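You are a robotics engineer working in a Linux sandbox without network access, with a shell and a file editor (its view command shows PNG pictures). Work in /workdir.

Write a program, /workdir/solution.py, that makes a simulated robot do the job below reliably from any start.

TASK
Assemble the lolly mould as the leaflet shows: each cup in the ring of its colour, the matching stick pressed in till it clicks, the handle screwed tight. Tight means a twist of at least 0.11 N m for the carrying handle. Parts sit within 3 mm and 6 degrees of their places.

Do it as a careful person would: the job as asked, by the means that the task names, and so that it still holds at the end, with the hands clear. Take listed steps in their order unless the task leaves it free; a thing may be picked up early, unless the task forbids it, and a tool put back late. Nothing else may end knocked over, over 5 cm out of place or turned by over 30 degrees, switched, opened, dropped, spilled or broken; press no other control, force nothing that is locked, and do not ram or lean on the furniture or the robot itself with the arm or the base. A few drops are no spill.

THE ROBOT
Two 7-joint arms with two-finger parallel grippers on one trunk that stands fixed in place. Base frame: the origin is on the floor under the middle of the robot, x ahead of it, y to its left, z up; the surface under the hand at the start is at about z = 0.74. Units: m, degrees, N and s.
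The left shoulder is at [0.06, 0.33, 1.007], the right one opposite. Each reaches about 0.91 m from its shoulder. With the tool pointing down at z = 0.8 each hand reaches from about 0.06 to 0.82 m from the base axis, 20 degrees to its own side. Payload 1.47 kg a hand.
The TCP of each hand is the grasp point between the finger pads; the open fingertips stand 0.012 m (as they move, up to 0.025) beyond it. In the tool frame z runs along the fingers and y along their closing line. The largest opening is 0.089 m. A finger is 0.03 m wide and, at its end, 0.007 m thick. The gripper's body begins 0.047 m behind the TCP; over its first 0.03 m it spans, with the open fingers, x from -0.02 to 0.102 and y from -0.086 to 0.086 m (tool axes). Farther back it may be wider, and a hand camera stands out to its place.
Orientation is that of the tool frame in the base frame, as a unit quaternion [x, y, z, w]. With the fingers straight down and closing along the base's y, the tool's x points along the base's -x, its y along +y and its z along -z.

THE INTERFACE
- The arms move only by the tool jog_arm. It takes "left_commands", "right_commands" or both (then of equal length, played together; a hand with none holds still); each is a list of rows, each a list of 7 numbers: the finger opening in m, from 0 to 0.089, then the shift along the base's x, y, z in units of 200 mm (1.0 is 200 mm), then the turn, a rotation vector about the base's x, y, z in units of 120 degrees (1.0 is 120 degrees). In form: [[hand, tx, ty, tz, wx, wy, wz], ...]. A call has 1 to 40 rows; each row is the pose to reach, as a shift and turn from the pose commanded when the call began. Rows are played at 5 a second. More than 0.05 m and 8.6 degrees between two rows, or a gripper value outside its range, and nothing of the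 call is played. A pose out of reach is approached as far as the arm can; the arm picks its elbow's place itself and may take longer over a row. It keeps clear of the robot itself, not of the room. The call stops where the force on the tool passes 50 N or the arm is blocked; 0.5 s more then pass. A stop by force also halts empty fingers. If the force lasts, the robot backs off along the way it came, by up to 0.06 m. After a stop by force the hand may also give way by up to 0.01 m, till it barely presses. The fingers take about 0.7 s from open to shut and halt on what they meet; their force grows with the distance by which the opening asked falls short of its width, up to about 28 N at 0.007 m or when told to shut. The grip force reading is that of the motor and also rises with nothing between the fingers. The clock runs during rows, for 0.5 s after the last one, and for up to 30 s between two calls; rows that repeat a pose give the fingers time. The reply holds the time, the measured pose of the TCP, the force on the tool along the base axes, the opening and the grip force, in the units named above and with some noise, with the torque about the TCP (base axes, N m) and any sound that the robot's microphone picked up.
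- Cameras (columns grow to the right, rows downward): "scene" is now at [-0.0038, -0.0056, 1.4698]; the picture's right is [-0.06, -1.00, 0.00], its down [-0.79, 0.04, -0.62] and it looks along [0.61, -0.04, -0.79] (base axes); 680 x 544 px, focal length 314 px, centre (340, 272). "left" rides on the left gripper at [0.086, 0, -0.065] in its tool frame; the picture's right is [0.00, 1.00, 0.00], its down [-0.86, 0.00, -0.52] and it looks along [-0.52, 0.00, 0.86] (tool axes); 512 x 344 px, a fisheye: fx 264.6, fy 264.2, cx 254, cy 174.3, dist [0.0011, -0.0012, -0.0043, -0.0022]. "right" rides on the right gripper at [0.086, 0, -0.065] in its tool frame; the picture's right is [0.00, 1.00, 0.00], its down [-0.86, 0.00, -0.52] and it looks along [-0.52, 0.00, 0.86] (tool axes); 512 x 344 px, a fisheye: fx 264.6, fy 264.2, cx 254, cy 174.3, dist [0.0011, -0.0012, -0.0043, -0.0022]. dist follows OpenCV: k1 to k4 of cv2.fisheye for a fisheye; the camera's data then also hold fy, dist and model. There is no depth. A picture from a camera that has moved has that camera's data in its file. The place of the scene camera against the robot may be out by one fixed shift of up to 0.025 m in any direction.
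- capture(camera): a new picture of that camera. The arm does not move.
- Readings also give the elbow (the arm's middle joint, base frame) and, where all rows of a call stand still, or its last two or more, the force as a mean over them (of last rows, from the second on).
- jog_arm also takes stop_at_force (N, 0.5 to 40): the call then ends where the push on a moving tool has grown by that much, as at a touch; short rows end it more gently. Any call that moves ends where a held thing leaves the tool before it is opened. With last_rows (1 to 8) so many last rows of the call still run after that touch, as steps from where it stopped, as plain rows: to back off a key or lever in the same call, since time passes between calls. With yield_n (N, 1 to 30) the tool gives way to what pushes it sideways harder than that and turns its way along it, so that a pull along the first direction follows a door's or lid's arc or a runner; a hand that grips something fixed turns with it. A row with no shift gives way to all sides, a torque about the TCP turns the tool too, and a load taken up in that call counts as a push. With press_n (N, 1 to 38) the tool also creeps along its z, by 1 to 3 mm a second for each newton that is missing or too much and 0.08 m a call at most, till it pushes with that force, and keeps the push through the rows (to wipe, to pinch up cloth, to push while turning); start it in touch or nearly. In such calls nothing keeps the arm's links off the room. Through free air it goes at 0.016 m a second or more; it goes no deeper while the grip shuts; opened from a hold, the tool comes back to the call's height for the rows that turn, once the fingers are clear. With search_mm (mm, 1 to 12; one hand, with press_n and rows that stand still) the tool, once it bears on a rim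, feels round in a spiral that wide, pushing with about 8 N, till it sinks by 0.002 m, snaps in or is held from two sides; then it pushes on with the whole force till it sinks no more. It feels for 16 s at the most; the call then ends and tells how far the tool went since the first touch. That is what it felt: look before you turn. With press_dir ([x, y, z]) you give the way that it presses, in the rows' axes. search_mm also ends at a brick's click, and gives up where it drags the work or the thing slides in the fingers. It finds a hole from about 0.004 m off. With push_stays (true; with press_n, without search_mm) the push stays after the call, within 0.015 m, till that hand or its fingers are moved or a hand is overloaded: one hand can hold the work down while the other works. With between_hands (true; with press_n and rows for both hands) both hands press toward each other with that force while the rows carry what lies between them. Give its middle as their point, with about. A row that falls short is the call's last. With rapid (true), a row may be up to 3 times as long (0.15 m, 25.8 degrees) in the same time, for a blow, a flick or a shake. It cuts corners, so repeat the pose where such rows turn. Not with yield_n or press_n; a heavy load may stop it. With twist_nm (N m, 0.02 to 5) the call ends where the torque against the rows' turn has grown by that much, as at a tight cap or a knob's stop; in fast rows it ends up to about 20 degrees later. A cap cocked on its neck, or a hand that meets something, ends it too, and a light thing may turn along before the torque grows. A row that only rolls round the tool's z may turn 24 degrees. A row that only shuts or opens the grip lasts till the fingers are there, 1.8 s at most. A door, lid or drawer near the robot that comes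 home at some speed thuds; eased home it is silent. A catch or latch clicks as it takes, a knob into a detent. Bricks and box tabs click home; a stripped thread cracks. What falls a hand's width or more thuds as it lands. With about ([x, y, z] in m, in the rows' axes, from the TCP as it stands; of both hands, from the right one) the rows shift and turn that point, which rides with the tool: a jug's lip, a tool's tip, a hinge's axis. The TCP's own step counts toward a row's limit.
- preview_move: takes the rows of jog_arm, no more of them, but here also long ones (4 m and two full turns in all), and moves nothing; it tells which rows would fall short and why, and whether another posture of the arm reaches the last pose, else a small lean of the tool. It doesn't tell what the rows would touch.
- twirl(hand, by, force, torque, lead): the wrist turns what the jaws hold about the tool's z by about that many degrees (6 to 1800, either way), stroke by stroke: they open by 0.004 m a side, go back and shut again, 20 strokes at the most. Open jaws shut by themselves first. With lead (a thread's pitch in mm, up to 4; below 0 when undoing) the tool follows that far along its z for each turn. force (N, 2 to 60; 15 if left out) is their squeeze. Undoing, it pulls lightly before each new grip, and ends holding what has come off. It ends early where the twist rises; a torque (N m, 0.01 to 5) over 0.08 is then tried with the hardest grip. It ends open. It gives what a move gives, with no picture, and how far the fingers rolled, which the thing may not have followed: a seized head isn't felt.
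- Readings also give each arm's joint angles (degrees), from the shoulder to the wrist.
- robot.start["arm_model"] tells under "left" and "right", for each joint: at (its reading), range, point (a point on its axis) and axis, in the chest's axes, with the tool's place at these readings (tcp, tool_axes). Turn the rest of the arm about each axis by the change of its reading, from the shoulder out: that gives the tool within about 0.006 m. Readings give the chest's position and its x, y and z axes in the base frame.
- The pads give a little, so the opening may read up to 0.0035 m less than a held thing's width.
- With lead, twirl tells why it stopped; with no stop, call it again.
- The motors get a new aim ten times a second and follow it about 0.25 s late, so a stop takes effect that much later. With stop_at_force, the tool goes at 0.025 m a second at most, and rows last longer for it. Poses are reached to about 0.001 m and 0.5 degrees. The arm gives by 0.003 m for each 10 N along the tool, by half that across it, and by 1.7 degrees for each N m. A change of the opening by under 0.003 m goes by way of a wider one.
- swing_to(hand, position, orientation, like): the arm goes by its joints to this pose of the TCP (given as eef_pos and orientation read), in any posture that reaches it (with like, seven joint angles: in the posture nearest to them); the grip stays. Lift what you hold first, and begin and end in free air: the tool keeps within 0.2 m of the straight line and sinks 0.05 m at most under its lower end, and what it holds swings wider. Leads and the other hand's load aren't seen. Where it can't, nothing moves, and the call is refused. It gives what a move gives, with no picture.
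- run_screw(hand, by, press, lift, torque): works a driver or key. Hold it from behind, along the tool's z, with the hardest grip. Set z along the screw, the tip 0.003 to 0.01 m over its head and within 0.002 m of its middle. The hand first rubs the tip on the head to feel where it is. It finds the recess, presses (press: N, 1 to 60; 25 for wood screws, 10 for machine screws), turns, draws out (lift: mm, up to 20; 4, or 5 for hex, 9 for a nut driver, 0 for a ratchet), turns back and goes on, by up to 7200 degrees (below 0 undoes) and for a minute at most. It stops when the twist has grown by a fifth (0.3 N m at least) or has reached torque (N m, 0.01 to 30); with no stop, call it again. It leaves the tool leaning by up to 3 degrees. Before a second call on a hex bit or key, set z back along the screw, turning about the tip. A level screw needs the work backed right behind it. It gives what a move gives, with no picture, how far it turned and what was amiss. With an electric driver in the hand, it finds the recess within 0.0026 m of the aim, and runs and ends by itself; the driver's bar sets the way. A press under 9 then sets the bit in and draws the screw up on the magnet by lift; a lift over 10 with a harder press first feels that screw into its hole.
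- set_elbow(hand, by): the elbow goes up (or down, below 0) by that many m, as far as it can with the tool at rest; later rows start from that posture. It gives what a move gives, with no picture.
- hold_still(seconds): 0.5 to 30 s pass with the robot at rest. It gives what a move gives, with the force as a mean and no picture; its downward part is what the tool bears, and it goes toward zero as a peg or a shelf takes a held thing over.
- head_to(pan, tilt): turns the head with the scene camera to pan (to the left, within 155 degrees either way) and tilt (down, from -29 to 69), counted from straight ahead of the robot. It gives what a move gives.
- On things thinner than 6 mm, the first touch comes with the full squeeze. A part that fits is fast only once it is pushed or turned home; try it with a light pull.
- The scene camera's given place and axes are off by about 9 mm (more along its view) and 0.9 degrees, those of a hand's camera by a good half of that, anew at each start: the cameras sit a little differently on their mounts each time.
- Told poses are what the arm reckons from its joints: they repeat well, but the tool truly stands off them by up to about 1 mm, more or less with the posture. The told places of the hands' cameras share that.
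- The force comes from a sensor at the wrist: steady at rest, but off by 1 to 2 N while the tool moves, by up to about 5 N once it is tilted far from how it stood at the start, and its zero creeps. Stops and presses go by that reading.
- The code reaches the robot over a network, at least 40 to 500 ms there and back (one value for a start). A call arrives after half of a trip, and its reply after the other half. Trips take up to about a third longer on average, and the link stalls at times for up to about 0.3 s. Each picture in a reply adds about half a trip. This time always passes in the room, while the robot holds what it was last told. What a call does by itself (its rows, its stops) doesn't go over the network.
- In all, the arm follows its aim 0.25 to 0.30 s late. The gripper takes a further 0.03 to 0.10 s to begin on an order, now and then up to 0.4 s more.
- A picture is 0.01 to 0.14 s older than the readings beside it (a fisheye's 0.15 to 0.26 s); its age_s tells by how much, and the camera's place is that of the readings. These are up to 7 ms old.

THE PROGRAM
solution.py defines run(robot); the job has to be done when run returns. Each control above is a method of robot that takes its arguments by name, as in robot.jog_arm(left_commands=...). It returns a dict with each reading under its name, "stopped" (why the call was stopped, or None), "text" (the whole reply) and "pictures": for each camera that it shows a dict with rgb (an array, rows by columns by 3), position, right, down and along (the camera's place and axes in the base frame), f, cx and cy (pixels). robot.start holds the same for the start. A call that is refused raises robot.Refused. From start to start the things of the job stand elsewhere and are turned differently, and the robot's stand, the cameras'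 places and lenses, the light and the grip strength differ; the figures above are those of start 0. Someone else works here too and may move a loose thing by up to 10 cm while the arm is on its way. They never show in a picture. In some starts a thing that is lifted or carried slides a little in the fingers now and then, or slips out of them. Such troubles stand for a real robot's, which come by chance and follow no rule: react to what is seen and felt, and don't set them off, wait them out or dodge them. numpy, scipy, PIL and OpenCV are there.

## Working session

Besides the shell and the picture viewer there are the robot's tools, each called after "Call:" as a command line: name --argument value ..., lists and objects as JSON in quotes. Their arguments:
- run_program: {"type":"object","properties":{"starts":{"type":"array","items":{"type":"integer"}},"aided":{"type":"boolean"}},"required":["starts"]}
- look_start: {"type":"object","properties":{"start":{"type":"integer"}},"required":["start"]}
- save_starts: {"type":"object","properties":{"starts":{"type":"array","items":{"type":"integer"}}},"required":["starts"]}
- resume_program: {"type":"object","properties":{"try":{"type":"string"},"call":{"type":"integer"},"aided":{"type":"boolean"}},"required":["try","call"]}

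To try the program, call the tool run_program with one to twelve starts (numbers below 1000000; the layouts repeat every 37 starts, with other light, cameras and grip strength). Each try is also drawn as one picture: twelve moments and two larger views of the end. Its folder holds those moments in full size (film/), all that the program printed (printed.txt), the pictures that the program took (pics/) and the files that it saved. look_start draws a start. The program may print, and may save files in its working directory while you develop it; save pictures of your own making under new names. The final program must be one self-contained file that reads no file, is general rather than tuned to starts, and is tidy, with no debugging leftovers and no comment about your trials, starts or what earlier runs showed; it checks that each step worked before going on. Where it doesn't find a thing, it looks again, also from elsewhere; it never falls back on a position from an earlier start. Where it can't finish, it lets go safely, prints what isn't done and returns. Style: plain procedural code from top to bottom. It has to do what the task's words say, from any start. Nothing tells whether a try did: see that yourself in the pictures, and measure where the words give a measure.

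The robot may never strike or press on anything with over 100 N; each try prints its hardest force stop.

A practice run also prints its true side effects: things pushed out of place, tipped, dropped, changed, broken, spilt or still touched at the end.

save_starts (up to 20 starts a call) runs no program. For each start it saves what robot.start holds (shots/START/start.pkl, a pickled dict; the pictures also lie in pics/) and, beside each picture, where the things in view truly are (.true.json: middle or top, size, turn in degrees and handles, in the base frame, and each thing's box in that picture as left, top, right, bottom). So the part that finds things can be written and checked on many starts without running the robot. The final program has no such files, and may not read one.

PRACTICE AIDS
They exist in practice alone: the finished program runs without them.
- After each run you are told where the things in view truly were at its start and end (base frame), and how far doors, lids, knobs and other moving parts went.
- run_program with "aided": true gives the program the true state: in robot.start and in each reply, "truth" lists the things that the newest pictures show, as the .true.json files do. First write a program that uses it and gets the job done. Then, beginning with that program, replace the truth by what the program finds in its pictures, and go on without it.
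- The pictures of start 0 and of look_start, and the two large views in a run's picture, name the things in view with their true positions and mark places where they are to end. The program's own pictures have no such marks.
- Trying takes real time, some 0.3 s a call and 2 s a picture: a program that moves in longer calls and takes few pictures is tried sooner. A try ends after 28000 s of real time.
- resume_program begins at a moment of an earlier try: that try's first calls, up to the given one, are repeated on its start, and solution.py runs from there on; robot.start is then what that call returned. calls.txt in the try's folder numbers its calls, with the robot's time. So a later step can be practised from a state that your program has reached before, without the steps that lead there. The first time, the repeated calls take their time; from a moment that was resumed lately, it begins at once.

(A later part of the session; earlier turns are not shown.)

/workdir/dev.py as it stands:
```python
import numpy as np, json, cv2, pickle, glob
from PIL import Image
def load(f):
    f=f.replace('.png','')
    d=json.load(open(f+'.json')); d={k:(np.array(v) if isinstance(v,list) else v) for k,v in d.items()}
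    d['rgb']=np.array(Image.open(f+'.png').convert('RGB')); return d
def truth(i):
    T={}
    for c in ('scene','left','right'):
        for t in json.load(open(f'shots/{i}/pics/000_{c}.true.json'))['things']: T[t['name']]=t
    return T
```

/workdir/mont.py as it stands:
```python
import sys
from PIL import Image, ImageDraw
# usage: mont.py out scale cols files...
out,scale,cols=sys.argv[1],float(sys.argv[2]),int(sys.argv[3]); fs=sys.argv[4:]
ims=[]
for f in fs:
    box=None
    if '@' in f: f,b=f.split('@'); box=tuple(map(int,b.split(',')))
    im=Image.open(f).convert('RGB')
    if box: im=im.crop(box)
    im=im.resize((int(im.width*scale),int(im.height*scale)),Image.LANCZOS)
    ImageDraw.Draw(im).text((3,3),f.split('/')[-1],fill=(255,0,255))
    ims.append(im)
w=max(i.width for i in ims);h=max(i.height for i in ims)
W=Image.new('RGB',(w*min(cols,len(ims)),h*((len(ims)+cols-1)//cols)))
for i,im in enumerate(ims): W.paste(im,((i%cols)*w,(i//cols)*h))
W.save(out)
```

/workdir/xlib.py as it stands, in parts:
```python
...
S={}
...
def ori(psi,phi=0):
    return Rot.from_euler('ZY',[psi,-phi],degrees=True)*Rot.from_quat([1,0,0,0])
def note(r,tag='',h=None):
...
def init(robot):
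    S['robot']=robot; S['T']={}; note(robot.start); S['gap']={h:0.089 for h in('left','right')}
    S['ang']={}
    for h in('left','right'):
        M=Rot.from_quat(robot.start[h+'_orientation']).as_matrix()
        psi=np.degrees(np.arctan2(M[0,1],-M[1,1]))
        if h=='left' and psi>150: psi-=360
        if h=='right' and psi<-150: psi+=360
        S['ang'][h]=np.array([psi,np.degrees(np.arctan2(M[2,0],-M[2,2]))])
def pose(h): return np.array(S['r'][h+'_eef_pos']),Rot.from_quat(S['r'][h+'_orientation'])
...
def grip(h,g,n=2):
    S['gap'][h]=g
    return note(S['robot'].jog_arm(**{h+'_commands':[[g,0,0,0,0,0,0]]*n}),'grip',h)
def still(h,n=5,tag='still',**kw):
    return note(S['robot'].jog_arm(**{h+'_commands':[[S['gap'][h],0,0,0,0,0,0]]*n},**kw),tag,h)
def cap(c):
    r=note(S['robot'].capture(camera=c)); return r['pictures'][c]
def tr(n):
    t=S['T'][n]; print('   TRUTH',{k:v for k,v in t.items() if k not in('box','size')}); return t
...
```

```bash
cd /workdir; for d in $(ls -d runs/* | tail -2); do echo $d; sed -E 's/(left|right)_mean force: \[[^]]*\]//g' $d/printed.txt | cut -c1-520; done
```

```text
runs/007_start0
2.9 go l p=[0.3494, 0.4501, 1.0497] F=[0.3, -0.4, 0.2] T=[0.05, 0.06, 0.02] gap=0.0888 gf=0.0 j=[25, -42, -34, 132, -22, 85, -150] 
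7.2 go r p=[0.4589, -0.1333, 0.9301] F=[0.1, 0.1, -0.2] T=[-0.02, 0.01, 0.01] gap=0.06 gf=0.0 j=[63, -3, -37, 126, -2, 56, -32] 
real cap 3.575356960296631
9.5 go r p=[0.459, -0.133, 0.8424] F=[0.1, 0.1, 0.1] T=[-0.01, 0.01, 0.0] gap=0.06 gf=0.1 j=[66, 8, -40, 132, 8, 42, -40] 
real go 13.352092027664185
11.2 grip r p=[0.4589, -0.1329, 0.8426] F=[0.2, 0.0, 0.1] T=[0.0, 0.01, 0.0] gap=0.0296 gf=27.8 j=[66, 8, -40, 132, 8, 42, -40]   
13.2 go r p=[0.4588, -0.1335, 0.9626] F=[0.0, 0.1, -0.6] T=[-0.01, -0.01, 0.0] gap=0.0296 gf=27.3 j=[66, -6, -38, 122, -4, 62, -31]   
   TRUTH {'name': 'carrying handle', 'centre': [0.459, -0.133, 0.914], 'yaw': -175.0, 'tilt': 0, 'foot_top_z': [0.86, 0.968]}
15.7 go r p=[0.6378, -0.0195, 0.96] F=[0.2, 0.0, -0.5] T=[-0.01, 0.0, 0.0] gap=0.0296 gf=27.6 j=[47, 44, -34, 60, 23, 82, -42] 
17.0 go r p=[0.6365, -0.02, 0.9348] F=[0.2, 0.0, -0.6] T=[0.0, 0.03, 0.0] gap=0.0296 gf=27.5 j=[48, 44, -33, 65, 23, 77, -43] 
   TRUTH {'name': 'carrying handle', 'centre': [0.637, -0.019, 0.886], 'yaw': -175.0, 'tilt': 0, 'foot_top_z': [0.832, 0.94]}
   TRUTH {'name': 'lolly stand', 'centre': [0.637, -0.02, 0.787], 'yaw': -100.0, 'tilt': 0, 'foot_top_z': [0.748, 0.825]}
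19.7 go r p=[0.6367, -0.0199, 0.9242] F=[0.6, 0.4, 0.4] T=[-0.03, 0.01, -0.01] gap=0.0296 gf=27.5 j=[48, 44, -33, 66, 23, 76, -43] stopped in row 7 (right hand): the force on the tool changed by as much as was asked; the commanded pose now lies on the row's line, as far along as the tool got stopped in row 7 (right hand): the force on the tool changed by as much as was asked; the commanded pose now lies on the row's line, as far along as the tool got
   TRUTH {'name': 'carrying handle', 'centre': [0.637, -0.02, 0.875], 'yaw': -175.0, 'tilt': 0, 'foot_top_z': [0.821, 0.929]}
23.0 still r p=[0.637, -0.0198, 0.924] F=[-1.1, -0.6, 6.2] T=[0.01, 0.0, -0.01] gap=0.0296 gf=27.5 j=[48, 44, -33, 66, 23, 76, -43]   
24.5 still r p=[0.637, -0.02, 0.924] F=[-1.1, -0.7, 6.9] T=[0.0, -0.01, -0.01] gap=0.0296 gf=27.8 j=[48, 44, -33, 66, 23, 76, -43]   
26.5 go r p=[0.6367, -0.02, 0.9239] F=[0.4, 0.2, 4.3] T=[-0.04, 0.02, 0.03] gap=0.0296 gf=28.0 j=[50, 46, -38, 66, 27, 77, -5] 
28.6 go r p=[0.6367, -0.0201, 0.9234] F=[0.5, 0.7, 4.5] T=[0.0, 0.01, 0.03] gap=0.0296 gf=27.9 j=[53, 47, -43, 66, 31, 78, 33] 
30.6 go r p=[0.6368, -0.02, 0.9233] F=[0.3, 0.4, 4.5] T=[0.03, 0.02, 0.03] gap=0.0296 gf=27.4 j=[55, 49, -48, 66, 35, 79, 72] 
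   TRUTH {'name': 'carrying handle', 'centre': [0.637, -0.02, 0.875], 'yaw': 66.0, 'tilt': 0, 'foot_top_z': [0.821, 0.929]}
   TRUTH {'name': 'lolly stand', 'centre': [0.637, -0.02, 0.787], 'yaw': -100.0, 'tilt': 0, 'foot_top_z': [0.748, 0.825]}
33.0 grip r p=[0.6368, -0.02, 0.9231] F=[-0.1, 0.1, -0.1] T=[-0.01, -0.02, 0.0] gap=0.0452 gf=0.0 j=[55, 49, -48, 66, 35, 79, 72]   
37.2 go r p=[0.6364, -0.0194, 0.9222] F=[-0.1, 0.0, -0.1] T=[-0.01, -0.03, 0.0] gap=0.0452 gf=0.2 j=[46, 43, -28, 67, 19, 74, -41] 
   TRUTH {'name': 'carrying handle', 'centre': [0.637, -0.02, 0.875], 'yaw': 66.0, 'tilt': 0, 'foot_top_z': [0.821, 0.929]}
57.4 twirl {'by': 360, 'lead': 1.0} r p=[0.6366, -0.0203, 0.921] F=[0.2, 0.1, -0.2] T=[-0.01, 0.03, 0.0] gap=0.044 gf=0.0 j=[50, 45, -36, 66, 26, 76, 136]    fingers rolled: 360.0 strokes: 3
real 72.51509642601013
psi -119.74302686868886
   TRUTH {'name': 'carrying handle', 'centre': [0.637, -0.02, 0.874], 'yaw': 66.0, 'tilt': 0, 'foot_top_z': [0.82, 0.928]}
   TRUTH {'name': 'lolly stand', 'centre': [0.637, -0.02, 0.787], 'yaw': -100.0, 'tilt': 0, 'foot_top_z': [0.748, 0.825]}
118.7 twirl {'by': 1800, 'lead': 1.0} r p=[0.6364, -0.0202, 0.9193] F=[0.0, -0.1, -0.2] T=[0.01, 0.0, 0.01] gap=0.044 gf=0.0 j=[43, 41, -23, 69, 16, 72, 160]    fingers rolled: 920.0 strokes: 6
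real 113.09986019134521
psi -139.75825220672616
   TRUTH {'name': 'carrying handle', 'centre': [0.637, -0.02, 0.872], 'yaw': -133.0, 'tilt': 0, 'foot_top_z': [0.818, 0.926]}
   TRUTH {'name': 'lolly stand', 'centre': [0.637, -0.02, 0.787], 'yaw': -100.0, 'tilt': 0, 'foot_top_z': [0.748, 0.826]}
169.7 twirl {'by': 720, 'lead': 1.0, 'torque': 0.2, 'force': 28} r p=[0.6369, -0.0194, 0.9176] F=[-0.3, -0.1, -0.2] T=[0.02, -0.05, 0.01] gap=0.044 gf=0.1 j=[42, 41, -21, 69, 14, 72, 162]    fingers rolled: 720.0 strokes: 5
real 81.85576105117798
psi -140.0170540559295
   TRUTH {'name': 'carrying handle', 'centre': [0.637, -0.02, 0.87], 'yaw': -132.0, 'tilt': 0, 'foot_top_z': [0.816, 0.924]}
   TRUTH {'name': 'lolly stand', 'centre': [0.637, -0.02, 0.787], 'yaw': -100.0, 'tilt': 0, 'foot_top_z': [0.748, 0.825]}
171.5 grip r p=[0.637, -0.0196, 0.9179] F=[0.1, -0.6, 0.2] T=[0.02, -0.01, 0.0] gap=0.0292 gf=28.0 j=[42, 41, -21, 69, 14, 72, 161]   
174.6 go r p=[0.6375, -0.0197, 0.9476] F=[-0.2, 0.1, -11.8] T=[-0.03, -0.04, 0.01] gap=0.0292 gf=28.0 j=[40, 41, -21, 63, 14, 78, 162]   
   TRUTH {'name': 'carrying handle', 'centre': [0.637, -0.02, 0.899], 'yaw': -132.0, 'tilt': 1, 'foot_top_z': [0.845, 0.954]}
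   TRUTH {'name': 'lolly stand', 'centre': [0.637, -0.019, 0.817], 'yaw': -100.0, 'tilt': 1, 'foot_top_z': [0.777, 0.856]}
178.1 go r p=[0.5673, 0.0807, 0.9478] F=[-0.1, -0.1, -11.4] T=[0.01, -0.02, 0.02] gap=0.0292 gf=28.5 j=[51, 40, -19, 65, 13, 77, 173]   
181.1 go r p=[0.5678, 0.0813, 0.918] F=[-0.4, -0.2, -8.4] T=[0.0, -0.13, -0.01] gap=0.0292 gf=27.7 j=[51, 41, -19, 69, 13, 72, 173] stopped in row 11 (right hand): the force on the tool changed by as much as was asked; the commanded pose now lies on the row's line, as far along as the tool got stopped in row 11 (right hand): the force on the tool changed by as much as was asked; the commanded pose now lies on the row's line, as far along as the tool got
182.6 grip r p=[0.5674, 0.081, 0.9182] F=[-0.2, 0.3, -0.2] T=[-0.05, -0.03, 0.02] gap=0.06 gf=0.0 j=[51, 41, -19, 69, 13, 72, 173]   
184.0 go r p=[0.5668, 0.0802, 1.0175] F=[0.0, -0.1, -0.8] T=[0.01, -0.01, 0.01] gap=0.06 gf=0.1 j=[48, 42, -19, 50, 13, 89, 174] 
   TRUTH {'name': 'carrying handle', 'centre': [0.567, 0.081, 0.87], 'yaw': -131.0, 'tilt': 0, 'foot_top_z': [0.816, 0.924]}
   TRUTH {'name': 'lolly stand', 'centre': [0.567, 0.081, 0.787], 'yaw': -100.0, 'tilt': 0, 'foot_top_z': [0.748, 0.825]}
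runs/007_start17
2.9 go l p=[0.3499, 0.4498, 1.0503] F=[0.2, -0.4, -0.1] T=[0.04, 0.02, 0.0] gap=0.0889 gf=0.2 j=[10, -36, -24, 132, -14, 82, -158] 
   TRUTH {'name': 'lolly stand', 'centre': [0.457, -0.092, 0.785], 'yaw': -176.0, 'tilt': 5, 'foot_top_z': [0.74, 0.83]}
7.0 go r p=[0.4567, -0.0926, 0.9305] F=[0.0, -0.4, 0.0] T=[0.05, 0.0, 0.0] gap=0.0889 gf=0.0 j=[65, 1, -34, 122, 0, 57, -29] 
10.6 go r p=[0.4568, -0.0918, 0.9306] F=[0.1, -0.2, -0.2] T=[0.03, 0.02, 0.0] gap=0.0889 gf=0.1 j=[62, 1, -31, 122, 1, 56, 61] 
[ 0.51735263 -0.08777973]
12.6 go r p=[0.518, -0.0884, 0.8795] F=[0.4, -0.1, 0.2] T=[0.02, 0.05, 0.0] gap=0.06 gf=0.0 j=[54, 16, -28, 113, 10, 52, 17] 
15.8 go r p=[0.5171, -0.0882, 0.8261] F=[2.8, -1.0, 0.5] T=[0.01, -0.04, -0.09] gap=0.0597 gf=0.0 j=[52, 21, -26, 116, 13, 44, 14] 
17.9 grip r p=[0.5166, -0.0878, 0.8258] F=[0.4, -0.5, -0.1] T=[0.02, 0.03, -0.1] gap=0.0467 gf=28.1 j=[52, 21, -26, 116, 13, 45, 15]   
21.9 go r p=[0.5168, -0.088, 0.8433] F=[-1.3, -0.4, -8.1] T=[0.08, 0.05, -0.02] gap=0.0467 gf=27.6 j=[52, 20, -26, 116, 11, 47, 16]   
   TRUTH {'name': 'lolly stand', 'centre': [0.461, -0.092, 0.795], 'yaw': -176.0, 'tilt': 12, 'foot_top_z': [0.739, 0.851]}
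26.9 go r p=[0.6168, -0.0877, 0.8456] F=[-1.8, -0.4, -7.9] T=[0.02, 0.03, 0.01] gap=0.0467 gf=27.7 j=[43, 36, -25, 91, 17, 57, 9] 
28.5 go r p=[0.6175, -0.0878, 0.8442] F=[2.7, 0.0, -5.1] T=[0.03, 0.05, -0.01] gap=0.0467 gf=27.8 j=[43, 36, -25, 91, 17, 56, 9]   
   TRUTH {'name': 'lolly stand', 'centre': [0.559, -0.09, 0.799], 'yaw': -178.0, 'tilt': 9, 'foot_top_z': [0.748, 0.85]}
32.2 go r p=[0.6178, -0.0886, 0.8239] F=[1.9, -0.8, -4.0] T=[0.14, -0.02, 0.0] gap=0.0467 gf=27.7 j=[42, 38, -24, 91, 18, 55, 8] stopped in row 14 (right hand): the force on the tool changed by as much as was asked; the commanded pose now lies on the row's line, as far along as the tool got stopped in row 14 (right hand): the force on the tool changed by as much as was asked; the commanded pose now lies on the row's line, as far along as the tool got
33.5 grip r p=[0.6174, -0.0876, 0.8234] F=[2.8, -1.0, -1.8] T=[-0.01, 0.0, -0.07] gap=0.0593 gf=0.0 j=[43, 38, -24, 91, 18, 55, 9]   
34.9 go r p=[0.6167, -0.0883, 0.923] F=[0.6, -0.4, 0.2] T=[0.06, 0.09, -0.01] gap=0.0597 gf=0.1 j=[43, 31, -25, 85, 14, 67, 11] 
   TRUTH {'name': 'lolly stand', 'centre': [0.554, -0.09, 0.787], 'yaw': -177.0, 'tilt': 0, 'foot_top_z': [0.748, 0.825]}
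```

```bash
cd /workdir
ls runs; cd runs/007_start0/pics; F=($(ls *.png | grep -v ^000)); echo ${F[@]}; python3 ../../../mont.py ../../../v/a.png 1.25 3 ${F[@]:0:6}
```

```text
003_start17
004_start0
005_start0
006_start0
007_start0
007_start17
004_right.png 009_right.png 012_right.png 015_right.png 022_right.png 026_right.png 029_right.png 032_right.png 035_right.png 038_right.png 044_right.png
```

View /workdir/v/a.png

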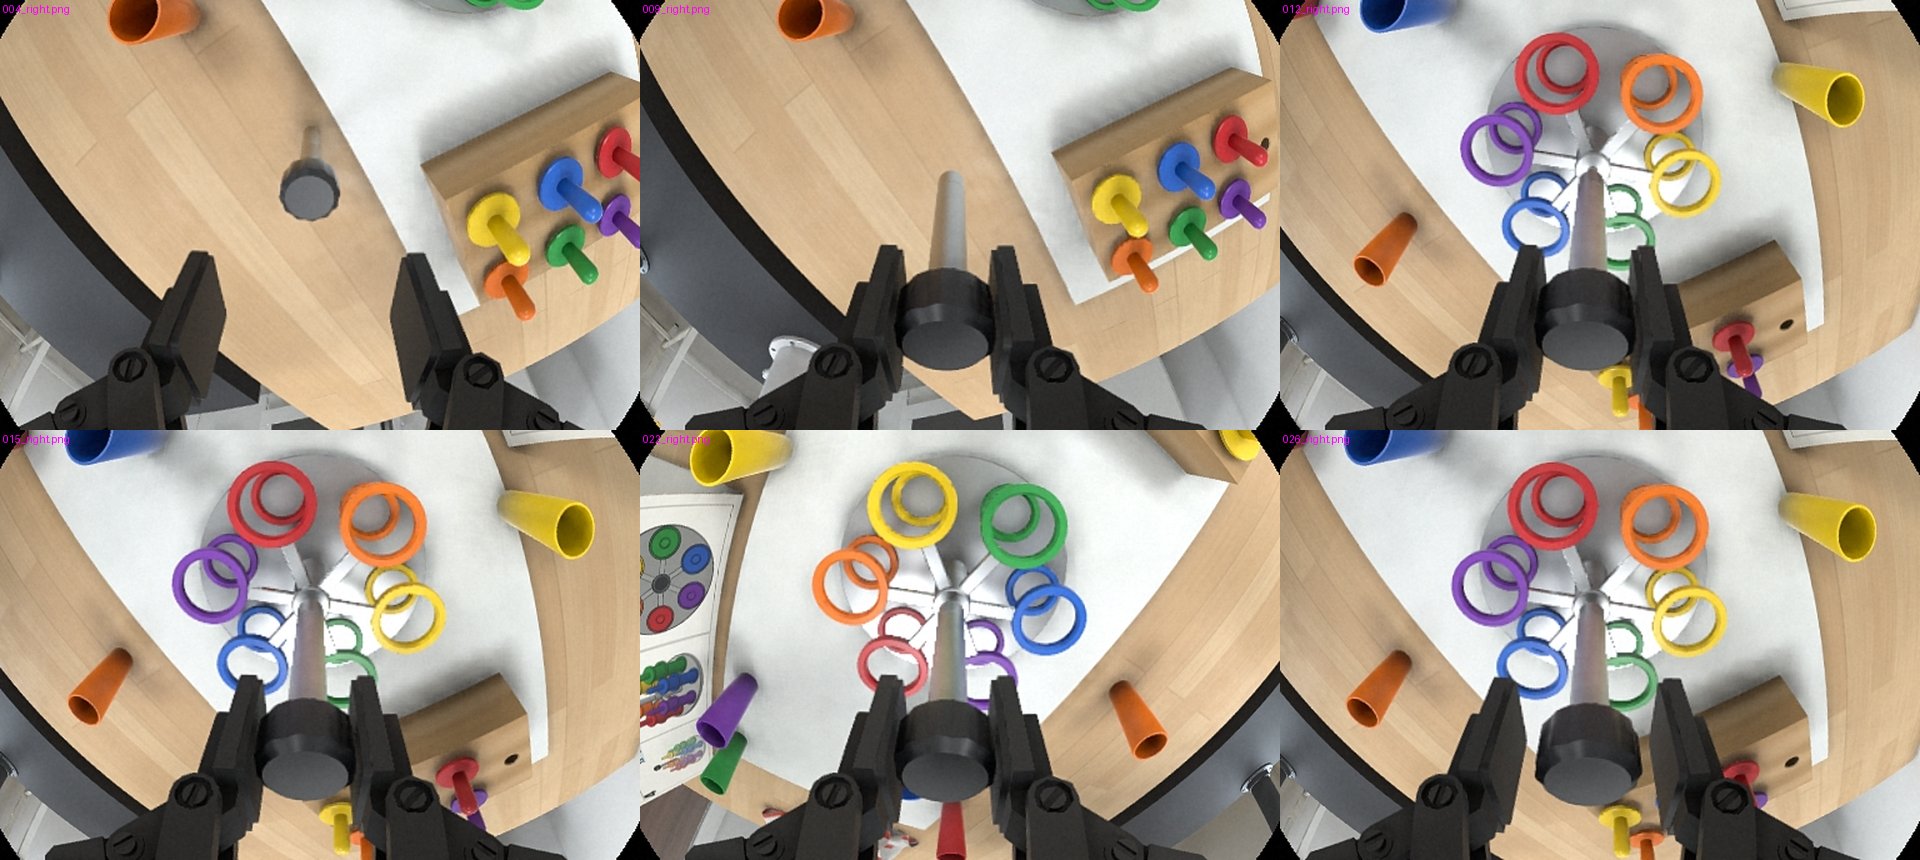

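```bash
cd /workdir; tail -14 runs/007_start0/calls.txt | tr '\n' ';'; cat > e3.py <<'E'
def roll(h,deg,step,**kw):
    n=int(np.ceil(abs(deg)/step)); rows=[[S['gap'][h],0,0,0,0,0,deg*k/n/120] for k in range(1,n+1)]
    r=note(S['robot'].jog_arm(**{h+'_commands':rows},**kw),f'roll {deg} {kw}',h)
    M=pose(h)[1].as_matrix(); print('   psi',round(np.degrees(np.arctan2(M[0,1],-M[1,1])),1), r.get(h+'_mean torque'))
    return r
def run(robot):
    init(robot); R='right'; print(robot.start.keys())
    S['r'].update(note(robot.hold_still(seconds=0.5),'hold',R)); S['gap'][R]=0.044
    for k in range(4):
        roll(R,280,23); grip(R,0.0,1)
        r=roll(R,-280,14,twist_nm=0.07,press_n=4); print(r['text'])
        if r['stopped']: break
        grip(R,0.044,1); cap(R); tr('carrying handle')
    cap(R); tr('carrying handle'); tr('lolly stand')
    for k in range(14):
        roll(R,-3,1.5); still(R,3)
    cap(R); tr('carrying handle'); tr('lolly stand')
    grip(R,0.044,1); roll(R,60,20)
    r=note(robot.twirl(hand=R,by=90,lead=1.0,torque=0.16),'twirl',R); print(r['text'])
    cap(R); tr('carrying handle'); tr('lolly stand')
E
sed -i "s/^    for h in('left','right'):$/    for h in('left','right') if 'left_orientation' in robot.start else ():/" xlib.py; cat xlib.py e3.py > solution.py
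```

```text
22 57.4 s twirl;23 57.7 s capture;24 118.7 s twirl;25 119.0 s capture;26 169.7 s twirl;27 169.9 s capture;28 171.5 s jog_arm;29 174.6 s jog_arm;30 174.9 s capture;31 178.1 s jog_arm;32 181.1 s jog_arm;33 182.6 s jog_arm;34 184.0 s jog_arm;35 184.3 s capture;
```

Call:
resume_program --try "007_start0" --call 27 --aided true

```text
start 0: the program ran to its end; ended at 232 s after 38 calls; force stops 0; side effects: none; picture: runs/008_start0/film.png
truly, at the start (base frame, m): lolly stand middle [0.637, -0.02, 0.787], turned -100.0 degrees; red lolly cup middle [0.486, 0.247, 0.789], turned -132.0 degrees; orange lolly cup middle [0.427, 0.001, 0.78], turned -90.0 degrees; yellow lolly cup middle [0.8, -0.044, 0.788], turned 45.0 degrees; green lolly cup middle [0.773, 0.293, 0.789], turned 101.0 degrees; blue lolly cup middle [0.592, 0.134, 0.788], turned -69.0 degrees; purple lolly cup middle [0.769, 0.184, 0.789], turned 110.0 degrees; red lolly stick middle [0.671, -0.223, 0.81], turned -90.0 degrees; orange lolly stick middle [0.551, -0.287, 0.81], turned -90.0 degrees; yellow lolly stick middle [0.551, -0.223, 0.81], turned -90.0 degrees; green lolly stick middle [0.611, -0.287, 0.81], turned -90.0 degrees; blue lolly stick middle [0.611, -0.223, 0.81], turned -90.0 degrees; purple lolly stick middle [0.671, -0.287, 0.81], turned -90.0 degrees; carrying handle middle [0.459, -0.133, 0.794], turned -175.0 degrees; drying block middle [0.636, -0.255, 0.779], turned -90.0 degrees; white backdrop board middle [0.641, -0.03, 0.744], turned -90.0 degrees
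truly, at the end (base frame, m): lolly stand middle [0.637, -0.02, 0.787], turned -101.0 degrees; red lolly cup middle [0.486, 0.247, 0.789], turned -132.0 degrees; orange lolly cup middle [0.427, 0.001, 0.78], turned -90.0 degrees; yellow lolly cup middle [0.8, -0.044, 0.788], turned 45.0 degrees; green lolly cup middle [0.773, 0.293, 0.789], turned 101.0 degrees; blue lolly cup middle [0.592, 0.134, 0.788], turned -69.0 degrees; purple lolly cup middle [0.769, 0.184, 0.789], turned 110.0 degrees; red lolly stick middle [0.671, -0.223, 0.81], turned -90.0 degrees; orange lolly stick middle [0.551, -0.287, 0.81], turned -90.0 degrees; yellow lolly stick middle [0.551, -0.223, 0.81], turned -90.0 degrees; green lolly stick middle [0.611, -0.287, 0.81], turned -90.0 degrees; blue lolly stick middle [0.611, -0.223, 0.81], turned -90.0 degrees; purple lolly stick middle [0.671, -0.287, 0.81], turned -90.0 degrees; carrying handle middle [0.637, -0.02, 0.87], turned -173.0 degrees; white backdrop board middle [0.641, -0.03, 0.745], turned -90.0 degrees; drying block middle [0.636, -0.255, 0.779], turned -90.0 degrees
95, 0.9177] F=[0.2, 0.4, -0.2] T=[-0.02, -0.05, 0.47] gap=0.0292 gf=28.1 j=[18, 42, 16, 66, -11, 74, -39] 
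   psi 73.2 None
216.1 still r p=[0.6372, -0.0195, 0.9177] F=[0.2, 0.5, -0.3] T=[-0.03, -0.06, 0.47] gap=0.0292 gf=27.9 j=[18, 42, 16, 66, -11, 74, -39]  left_mean force: [0.42, -0.22, -0.38] right_mean force: [0.11, 0.47, -0.17]
   TRUTH {'name': 'carrying handle', 'centre': [0.637, -0.02, 0.87], 'yaw': -176.0, 'tilt': 0, 'foot_top_z': [0.816, 0.924]}
   TRUTH {'name': 'lolly stand', 'centre': [0.637, -0.02, 0.787], 'yaw': -101.0, 'tilt': 0, 'foot_top_z': [0.748, 0.826]}
217.8 grip r p=[0.6373, -0.0195, 0.9177] F=[-0.1, 0.3, -0.2] T=[-0.05, -0.01, 0.02] gap=0.044 gf=0.1 j=[19, 42, 16, 65, -11, 75, -39]  left_mean force: [0.48, -0.27, -0.3] right_mean force: [-0.1, 0.2, -0.2]
219.3 roll 60 {} r p=[0.637, -0.02, 0.9175] F=[0.0, 0.1, -0.1] T=[-0.03, -0.01, 0.02] gap=0.044 gf=0.0 j=[13, 43, 26, 67, -18, 74, -95] 
   psi 132.4 None
230.9 twirl r p=[0.6367, -0.0197, 0.9178] F=[-0.2, -0.1, 0.0] T=[0.01, -0.04, 0.02] gap=0.0432 gf=0.0 j=[13, 43, 26, 67, -18, 74, -94] the twist at the wrist rose to the torque asked for left_mean force: [0.69, -0.25, -0.21] right_mean force: [-0.11, -0.04, -0.11] fingers rolled: 0.0 strokes: 2 stopped: the twist at the wrist rose to the torque asked for
clock: 230.9
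left_eef_pos: [0.3497, 0.4501, 1.0497]
left_orientation: [-0.258, 0.966, -0.002, 0.0]
left_wrist_force: [0.7, -0.2, -0.1]
left_mean force: [0.69, -0.25, -0.21]
left_wrist_torque: [0.04, 0.1, 0.0]
left_finger_gap: 0.0888
left_gripper_force: 0.1
left_joint angles: [25.5, -41.8, -34.1, 131.9, -21.9, 84.9, -149.4]
left_elbow: [-0.075, 0.4271, 1.2541]
right_eef_pos: [0.6367, -0.0197, 0.9178]
right_orientation: [0.413, 0.911, -0.003, 0.002]
right_wrist_force: [-0.2, -0.1, 0.0]
right_mean force: [-0.11, -0.04, -0.11]
right_wrist_torque: [0.01, -0.04, 0.02]
right_finger_gap: 0.0432
right_gripper_force: 0.0
right_joint angles: [12.8, 42.8, 25.5, 67.1, -18.2, 74.0, -93.9]
right_elbow: [0.2829, -0.256, 1.1899]
chest position: [-0.0002, 0.0001, 1.0069]
chest axes: [[1.0, 0.0, 0.0], [0.0, 1.0, 0.0], [0.0, 0.0, 1.0]]
head pan, tilt: [-3.3, 52.0]
fingers rolled: 0.0
strokes: 2
stopped: the twist at the wrist rose to the torque asked for
   TRUTH {'name': 'carrying handle', 'centre': [0.637, -0.02, 0.87], 'yaw': -173.0, 'tilt': 0, 'foot_top_z': [0.816, 0.924]}
   TRUTH {'name': 'lolly stand', 'centre': [0.637, -0.02, 0.787], 'yaw': -101.0, 'tilt': 0, 'foot_top_z': [0.748, 0.826]}
```

```bash
cd /workdir; cat > pr.sh <<'E'
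#!/bin/bash
for d in $(ls -d runs/* | tail -${1:-1}); do echo $d; sed -E 's/(left|right)_mean force: \[[^]]*\]//g; s/the commanded pose now.*//' $d/printed.txt | grep -vE '^(left_|chest|head|right_e|right_o|right_j)' | cut -c1-${2:-330}; done
E
chmod +x pr.sh; ./pr.sh
```

```text
runs/008_start0
dict_keys(['stopped', 'text', 'clock', 'left_eef_pos', 'left_orientation', 'left_wrist_force', 'left_wrist_torque', 'left_finger_gap', 'left_gripper_force', 'left_joint angles', 'left_elbow', 'right_eef_pos', 'right_orientation', 'right_wrist_force', 'right_wrist_torque', 'right_finger_gap', 'right_gripper_force', 'right_joint a
171.4 hold r p=[0.6371, -0.0194, 0.9176] F=[-0.1, -0.2, -0.2] T=[0.02, -0.03, 0.01] gap=0.044 gf=0.1 j=[42, 41, -21, 69, 14, 72, 161]   
174.8 roll 280 {} r p=[0.6373, -0.0196, 0.9177] F=[-0.2, -0.3, -0.1] T=[0.05, -0.03, 0.01] gap=0.044 gf=0.1 j=[12, 44, 27, 66, -20, 75, -102] 
   psi 140.1 None
176.3 grip r p=[0.6371, -0.0198, 0.9179] F=[-1.5, -1.4, 0.5] T=[0.01, -0.03, 0.01] gap=0.0296 gf=28.3 j=[12, 44, 27, 66, -20, 75, -102]   
177.8 roll -280 {'twist_nm': 0.07, 'press_n': 4} r p=[0.6371, -0.0199, 0.9178] F=[-0.3, -1.0, 0.7] T=[0.02, -0.02, -0.06] gap=0.0296 gf=27.9 j=[15, 43, 23, 66, -16, 75, -78] stopped in row 4 (right hand): the torque grew by the amount asked; the commanded pose is now the measured one stopped in row 4 (right hand): the torque gre
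   psi 114.1 None
clock: 177.8
right_wrist_force: [-0.3, -1.0, 0.7]
right_wrist_torque: [0.02, -0.02, -0.06]
right_finger_gap: 0.0296
right_gripper_force: 27.9
right joints allow a turn about the tool's z of: [270.0, -110.0]
stopped in row 4 (right hand): the torque grew by the amount asked; the commanded pose is now the measured one
   TRUTH {'name': 'carrying handle', 'centre': [0.637, -0.02, 0.87], 'yaw': -158.0, 'tilt': 0, 'foot_top_z': [0.816, 0.924]}
   TRUTH {'name': 'lolly stand', 'centre': [0.637, -0.02, 0.787], 'yaw': -100.0, 'tilt': 0, 'foot_top_z': [0.748, 0.826]}
179.5 roll -3 {} r p=[0.637, -0.0199, 0.9178] F=[0.0, -0.3, -0.2] T=[0.01, -0.02, 0.14] gap=0.0296 gf=27.8 j=[15, 43, 22, 66, -16, 75, -75] 
   psi 111.3 None
180.9 still r p=[0.637, -0.0199, 0.9178] F=[-0.2, -0.3, -0.4] T=[0.02, -0.03, 0.12] gap=0.0296 gf=28.0 j=[15, 43, 22, 66, -16, 75, -75]   
182.2 roll -3 {} r p=[0.637, -0.0199, 0.9178] F=[0.4, 0.0, -0.3] T=[-0.02, 0.03, 0.16] gap=0.0296 gf=27.3 j=[15, 43, 22, 66, -16, 74, -72] 
   psi 108.5 None
183.7 still r p=[0.637, -0.0199, 0.9178] F=[0.0, 0.0, -0.2] T=[-0.03, -0.01, 0.17] gap=0.0296 gf=28.0 j=[15, 43, 22, 66, -16, 74, -72]   
184.9 roll -3 {} r p=[0.637, -0.0199, 0.9178] F=[0.1, 0.1, -0.3] T=[-0.04, -0.01, 0.18] gap=0.0296 gf=27.9 j=[16, 43, 21, 66, -15, 74, -70] 
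   psi 105.4 None
186.3 still r p=[0.6368, -0.0199, 0.9179] F=[-0.1, 0.1, -0.2] T=[-0.03, -0.03, 0.17] gap=0.0296 gf=28.4 j=[16, 43, 21, 66, -15, 74, -70]   
187.6 roll -3 {} r p=[0.6368, -0.0199, 0.9179] F=[-0.2, 0.2, 0.0] T=[0.0, -0.03, 0.21] gap=0.0296 gf=27.6 j=[16, 43, 21, 66, -15, 74, -67] 
   psi 102.6 None
189.1 still r p=[0.6368, -0.0199, 0.9179] F=[-0.1, 0.0, 0.0] T=[0.01, -0.02, 0.18] gap=0.0296 gf=27.8 j=[16, 43, 21, 66, -15, 74, -67]   
190.3 roll -3 {} r p=[0.6368, -0.0199, 0.9179] F=[0.0, 0.1, 0.0] T=[-0.02, -0.01, 0.21] gap=0.0296 gf=28.2 j=[16, 42, 20, 66, -14, 74, -64] 
   psi 99.5 None
191.8 still r p=[0.6368, -0.0199, 0.9179] F=[-0.1, 0.1, -0.2] T=[-0.02, -0.02, 0.17] gap=0.0296 gf=27.6 j=[16, 42, 20, 66, -14, 74, -64]   
193.0 roll -3 {} r p=[0.6368, -0.0198, 0.9179] F=[0.1, -0.3, -0.2] T=[-0.01, -0.03, 0.34] gap=0.0296 gf=27.4 j=[16, 42, 20, 66, -14, 74, -62] 
   psi 96.6 None
194.4 still r p=[0.6368, -0.0198, 0.9179] F=[0.2, -0.1, -0.1] T=[-0.02, 0.0, 0.33] gap=0.0296 gf=28.8 j=[16, 42, 20, 66, -14, 74, -61]   
195.7 roll -3 {} r p=[0.6369, -0.0195, 0.9179] F=[-0.2, 0.1, -0.3] T=[0.03, -0.08, 0.36] gap=0.0296 gf=27.9 j=[16, 42, 19, 66, -14, 74, -59] 
   psi 93.6 None
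197.1 still r p=[0.6369, -0.0196, 0.9179] F=[-0.1, 0.6, -0.2] T=[0.02, -0.06, 0.34] gap=0.0296 gf=28.1 j=[16, 42, 19, 66, -14, 74, -59]   
198.4 roll -3 {} r p=[0.637, -0.0199, 0.9178] F=[-0.7, 0.1, -0.1] T=[-0.01, -0.05, 0.31] gap=0.0296 gf=27.8 j=[17, 42, 19, 66, -13, 74, -56] 
   psi 90.5 None
199.8 still r p=[0.637, -0.0199, 0.9178] F=[-0.3, -0.1, -0.2] T=[0.0, -0.02, 0.24] gap=0.0296 gf=28.0 j=[17, 42, 19, 66, -13, 74, -56]   
201.1 roll -3 {} r p=[0.637, -0.0199, 0.9178] F=[-0.4, -0.2, -0.2] T=[0.0, -0.02, 0.27] gap=0.0296 gf=28.0 j=[17, 42, 18, 66, -13, 74, -53] 
   psi 87.7 None
202.5 still r p=[0.637, -0.0199, 0.9178] F=[-0.3, -0.3, -0.2] T=[0.01, -0.03, 0.24] gap=0.0292 gf=27.8 j=[17, 42, 18, 66, -13, 74, -53]   
203.8 roll -3 {} r p=[0.6371, -0.0196, 0.9178] F=[-0.4, 0.3, -0.1] T=[0.0, -0.1, 0.15] gap=0.0292 gf=28.0 j=[17, 42, 18, 66, -12, 74, -50] 
   psi 84.4 None
205.2 still r p=[0.6371, -0.0197, 0.9178] F=[-0.3, 0.8, -0.2] T=[0.0, -0.07, 0.12] gap=0.0292 gf=27.4 j=[17, 42, 18, 66, -12, 74, -50]   
206.4 roll -3 {} r p=[0.6372, -0.0197, 0.9178] F=[-1.4, -0.6, 0.4] T=[-0.02, -0.19, 0.27] gap=0.0288 gf=27.4 j=[18, 42, 17, 66, -12, 75, -47] 
   psi 81.4 None
207.9 still r p=[0.6372, -0.0197, 0.9178] F=[-1.2, -0.7, 0.0] T=[-0.01, -0.2, 0.21] gap=0.0288 gf=27.7 j=[18, 42, 17, 66, -12, 75, -47]   
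209.2 roll -3 {} r p=[0.6372, -0.0193, 0.9178] F=[0.2, 0.4, 0.0] T=[0.01, -0.09, 0.41] gap=0.0288 gf=28.5 j=[18, 42, 17, 66, -12, 74, -45] 
   psi 79.0 None
210.6 still r p=[0.6372, -0.0193, 0.9178] F=[-0.1, 0.9, 0.0] T=[0.02, -0.11, 0.37] gap=0.0288 gf=28.0 j=[18, 42, 17, 66, -12, 74, -45]   
212.0 roll -3 {} r p=[0.6371, -0.0197, 0.9177] F=[-0.3, -0.1, -0.1] T=[0.0, -0.04, 0.56] gap=0.0292 gf=28.2 j=[18, 42, 16, 66, -11, 74, -42] 
   psi 75.9 None
213.4 still r p=[0.6371, -0.0197, 0.9177] F=[-0.4, -0.3, 0.0] T=[0.02, -0.04, 0.49] gap=0.0292 gf=27.7 j=[18, 42, 16, 66, -11, 74, -42]   
214.7 roll -3 {} r p=[0.6372, -0.0195, 0.9177] F=[0.2, 0.4, -0.2] T=[-0.02, -0.05, 0.47] gap=0.0292 gf=28.1 j=[18, 42, 16, 66, -11, 74, -39] 
   psi 73.2 None
216.1 still r p=[0.6372, -0.0195, 0.9177] F=[0.2, 0.5, -0.3] T=[-0.03, -0.06, 0.47] gap=0.0292 gf=27.9 j=[18, 42, 16, 66, -11, 74, -39]   
   TRUTH {'name': 'carrying handle', 'centre': [0.637, -0.02, 0.87], 'yaw': -176.0, 'tilt': 0, 'foot_top_z': [0.816, 0.924]}
   TRUTH {'name': 'lolly stand', 'centre': [0.637, -0.02, 0.787], 'yaw': -101.0, 'tilt': 0, 'foot_top_z': [0.748, 0.826]}
217.8 grip r p=[0.6373, -0.0195, 0.9177] F=[-0.1, 0.3, -0.2] T=[-0.05, -0.01, 0.02] gap=0.044 gf=0.1 j=[19, 42, 16, 65, -11, 75, -39]   
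219.3 roll 60 {} r p=[0.637, -0.02, 0.9175] F=[0.0, 0.1, -0.1] T=[-0.03, -0.01, 0.02] gap=0.044 gf=0.0 j=[13, 43, 26, 67, -18, 74, -95] 
   psi 132.4 None
230.9 twirl r p=[0.6367, -0.0197, 0.9178] F=[-0.2, -0.1, 0.0] T=[0.01, -0.04, 0.02] gap=0.0432 gf=0.0 j=[13, 43, 26, 67, -18, 74, -94] the twist at the wrist rose to the torque asked for   fingers rolled: 0.0 strokes: 2 stopped: the twist at the wrist rose to the torque asked for
clock: 230.9

right_wrist_force: [-0.2, -0.1, 0.0]

right_wrist_torque: [0.01, -0.04, 0.02]
right_finger_gap: 0.0432
right_gripper_force: 0.0
fingers rolled: 0.0
strokes: 2
stopped: the twist at the wrist rose to the torque asked for
   TRUTH {'name': 'carrying handle', 'centre': [0.637, -0.02, 0.87], 'yaw': -173.0, 'tilt': 0, 'foot_top_z': [0.816, 0.924]}
   TRUTH {'name': 'lolly stand', 'centre': [0.637, -0.02, 0.787], 'yaw': -101.0, 'tilt': 0, 'foot_top_z': [0.748, 0.826]}
```

```bash
cd /workdir
cat > m2.py <<'E'
from dev import *
from scipy.spatial.transform import Rotation as Rot
def proj(p,X):
    R=np.array([p['right'],p['down'],p['along']]); c=(X-p['position'])@R.T
    r=np.hypot(c[:,0],c[:,1]); t=np.arctan2(r,c[:,2]); k=p['dist']
    td=t*(1+k[0]*t**2+k[1]*t**4+k[2]*t**6+k[3]*t**8)
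    return np.stack([p['cx']+p['f']*td*c[:,0]/r,p['cy']+p['fy']*td*c[:,1]/r],1)
COL=['red','orange','yellow','green','blue','purple']
out={}
tiles=[]
for i in range(25):
    T=truth(i)
    for c in('left','right'):
        p=pickle.load(open(f'shots/{i}/start.pkl','rb'))['pictures'][c]
        im=p['rgb'].astype(np.float32); mx=im.max(2); mn=im.min(2)
        g=((mx-mn)<0.22*mx)&(mx>60); thr=np.percentile(mx[g],60); w=np.median(im[g&(mx>=thr)],0)
        hsv=cv2.cvtColor(im/w,cv2.COLOR_RGB2HSV)
        wood=(hsv[...,0]>20)&(hsv[...,0]<45)&(hsv[...,1]>.2)&(hsv[...,1]<.6)
        s=f"{i} {c[0]} w={w.astype(int)} wood={np.median(hsv[wood],0).round(2)} f={p['f']:.0f}"
        for col in COL:
            t=T.get(col+' lolly cup')
            if not t: continue
            uv=proj(p,np.array([t['centre']])+[0,0,0.0])[0].round().astype(int)
            if 10<uv[0]<500 and 10<uv[1]<330:
                h=np.median(hsv[uv[1]-1:uv[1]+2,uv[0]-1:uv[0]+2].reshape(-1,3),0)
                if h[1]>.3: out.setdefault(col,[]).append(h)
        if i%2==0: print(s)
        tiles.append(p['rgb'])
for c,v in out.items():
    v=np.array(v); 
    if c=='red': v[:,0]=(v[:,0]+180)%360-180
    print(c,len(v),np.percentile(v,[5,25,50,75,95],axis=0).T.round(2).tolist())
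Image.fromarray(np.vstack([np.hstack([cv2.resize(t,(384,258),interpolation=cv2.INTER_AREA) for t in tiles[2+k*10:2+k*10+10:2]]) for k in range(4)])).save('v/a.png')
E
python3 m2.py
```

```text
0 l w=[245 244 237] wood=[31.33  0.32  0.9 ] f=265
0 r w=[242 246 244] wood=[31.64  0.32  0.91] f=265
2 l w=[216 216 212] wood=[31.25  0.32  0.88] f=265
2 r w=[153 153 149] wood=[31.75  0.32  1.16] f=265
4 l w=[241 242 229] wood=[32.19  0.31  0.93] f=265
4 r w=[221 214 206] wood=[32.15  0.33  0.94] f=265
6 l w=[234 222 206] wood=[32.21  0.31  0.91] f=265
6 r w=[176 166 153] wood=[32.23  0.32  1.1 ] f=265
8 l w=[252 240 223] wood=[32.3   0.31  0.9 ] f=265
8 r w=[174 169 159] wood=[32.58  0.33  1.1 ] f=265
10 l w=[240 232 224] wood=[31.03  0.31  0.88] f=265
10 r w=[199 199 197] wood=[30.96  0.32  0.88] f=265
12 l w=[229 234 236] wood=[31.77  0.31  0.89] f=265
12 r w=[214 212 209] wood=[31.92  0.32  0.91] f=265
14 l w=[233 230 221] wood=[31.47  0.31  0.88] f=265
14 r w=[172 164 158] wood=[32.17  0.32  1.1 ] f=265
16 l w=[241 226 214] wood=[31.08  0.32  0.9 ] f=265
16 r w=[187 164 152] wood=[31.82  0.34  1.07] f=265
18 l w=[255 246 236] wood=[30.8   0.32  0.85] f=265
18 r w=[252 236 220] wood=[31.16  0.33  0.88] f=265
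20 l w=[224 219 210] wood=[31.67  0.32  0.89] f=265
20 r w=[172 170 165] wood=[32.15  0.32  1.05] f=265
22 l w=[227 216 201] wood=[31.35  0.32  0.9 ] f=265
22 r w=[230 225 214] wood=[30.44  0.33  0.87] f=265
24 l w=[232 224 212] wood=[31.33  0.31  0.9 ] f=265
24 r w=[195 188 181] wood=[32.53  0.32  0.99] f=265
red 40 [[-1.68, -1.14, -0.69, 1.15, 3.97], [0.67, 0.69, 0.7, 0.73, 0.77], [0.67, 0.73, 0.76, 0.82, 0.93]]
orange 39 [[21.53, 22.24, 23.08, 24.15, 25.38], [0.75, 0.78, 0.81, 0.86, 0.9], [0.72, 0.84, 0.9, 0.94, 1.07]]
yellow 41 [[45.46, 47.58, 48.18, 48.85, 50.49], [0.68, 0.79, 0.81, 0.83, 0.92], [0.8, 0.88, 0.93, 0.95, 1.07]]
green 36 [[103.23, 127.62, 129.54, 130.91, 131.66], [0.54, 0.56, 0.57, 0.59, 0.62], [0.55, 0.58, 0.6, 0.62, 0.66]]
blue 39 [[219.5, 219.99, 220.83, 221.67, 222.81], [0.6, 0.67, 0.68, 0.7, 0.96], [0.2, 0.62, 0.71, 0.78, 0.93]]
purple 37 [[271.99, 272.5, 273.49, 274.85, 280.17], [0.53, 0.56, 0.57, 0.58, 0.61], [0.48, 0.61, 0.65, 0.67, 0.72]]
```

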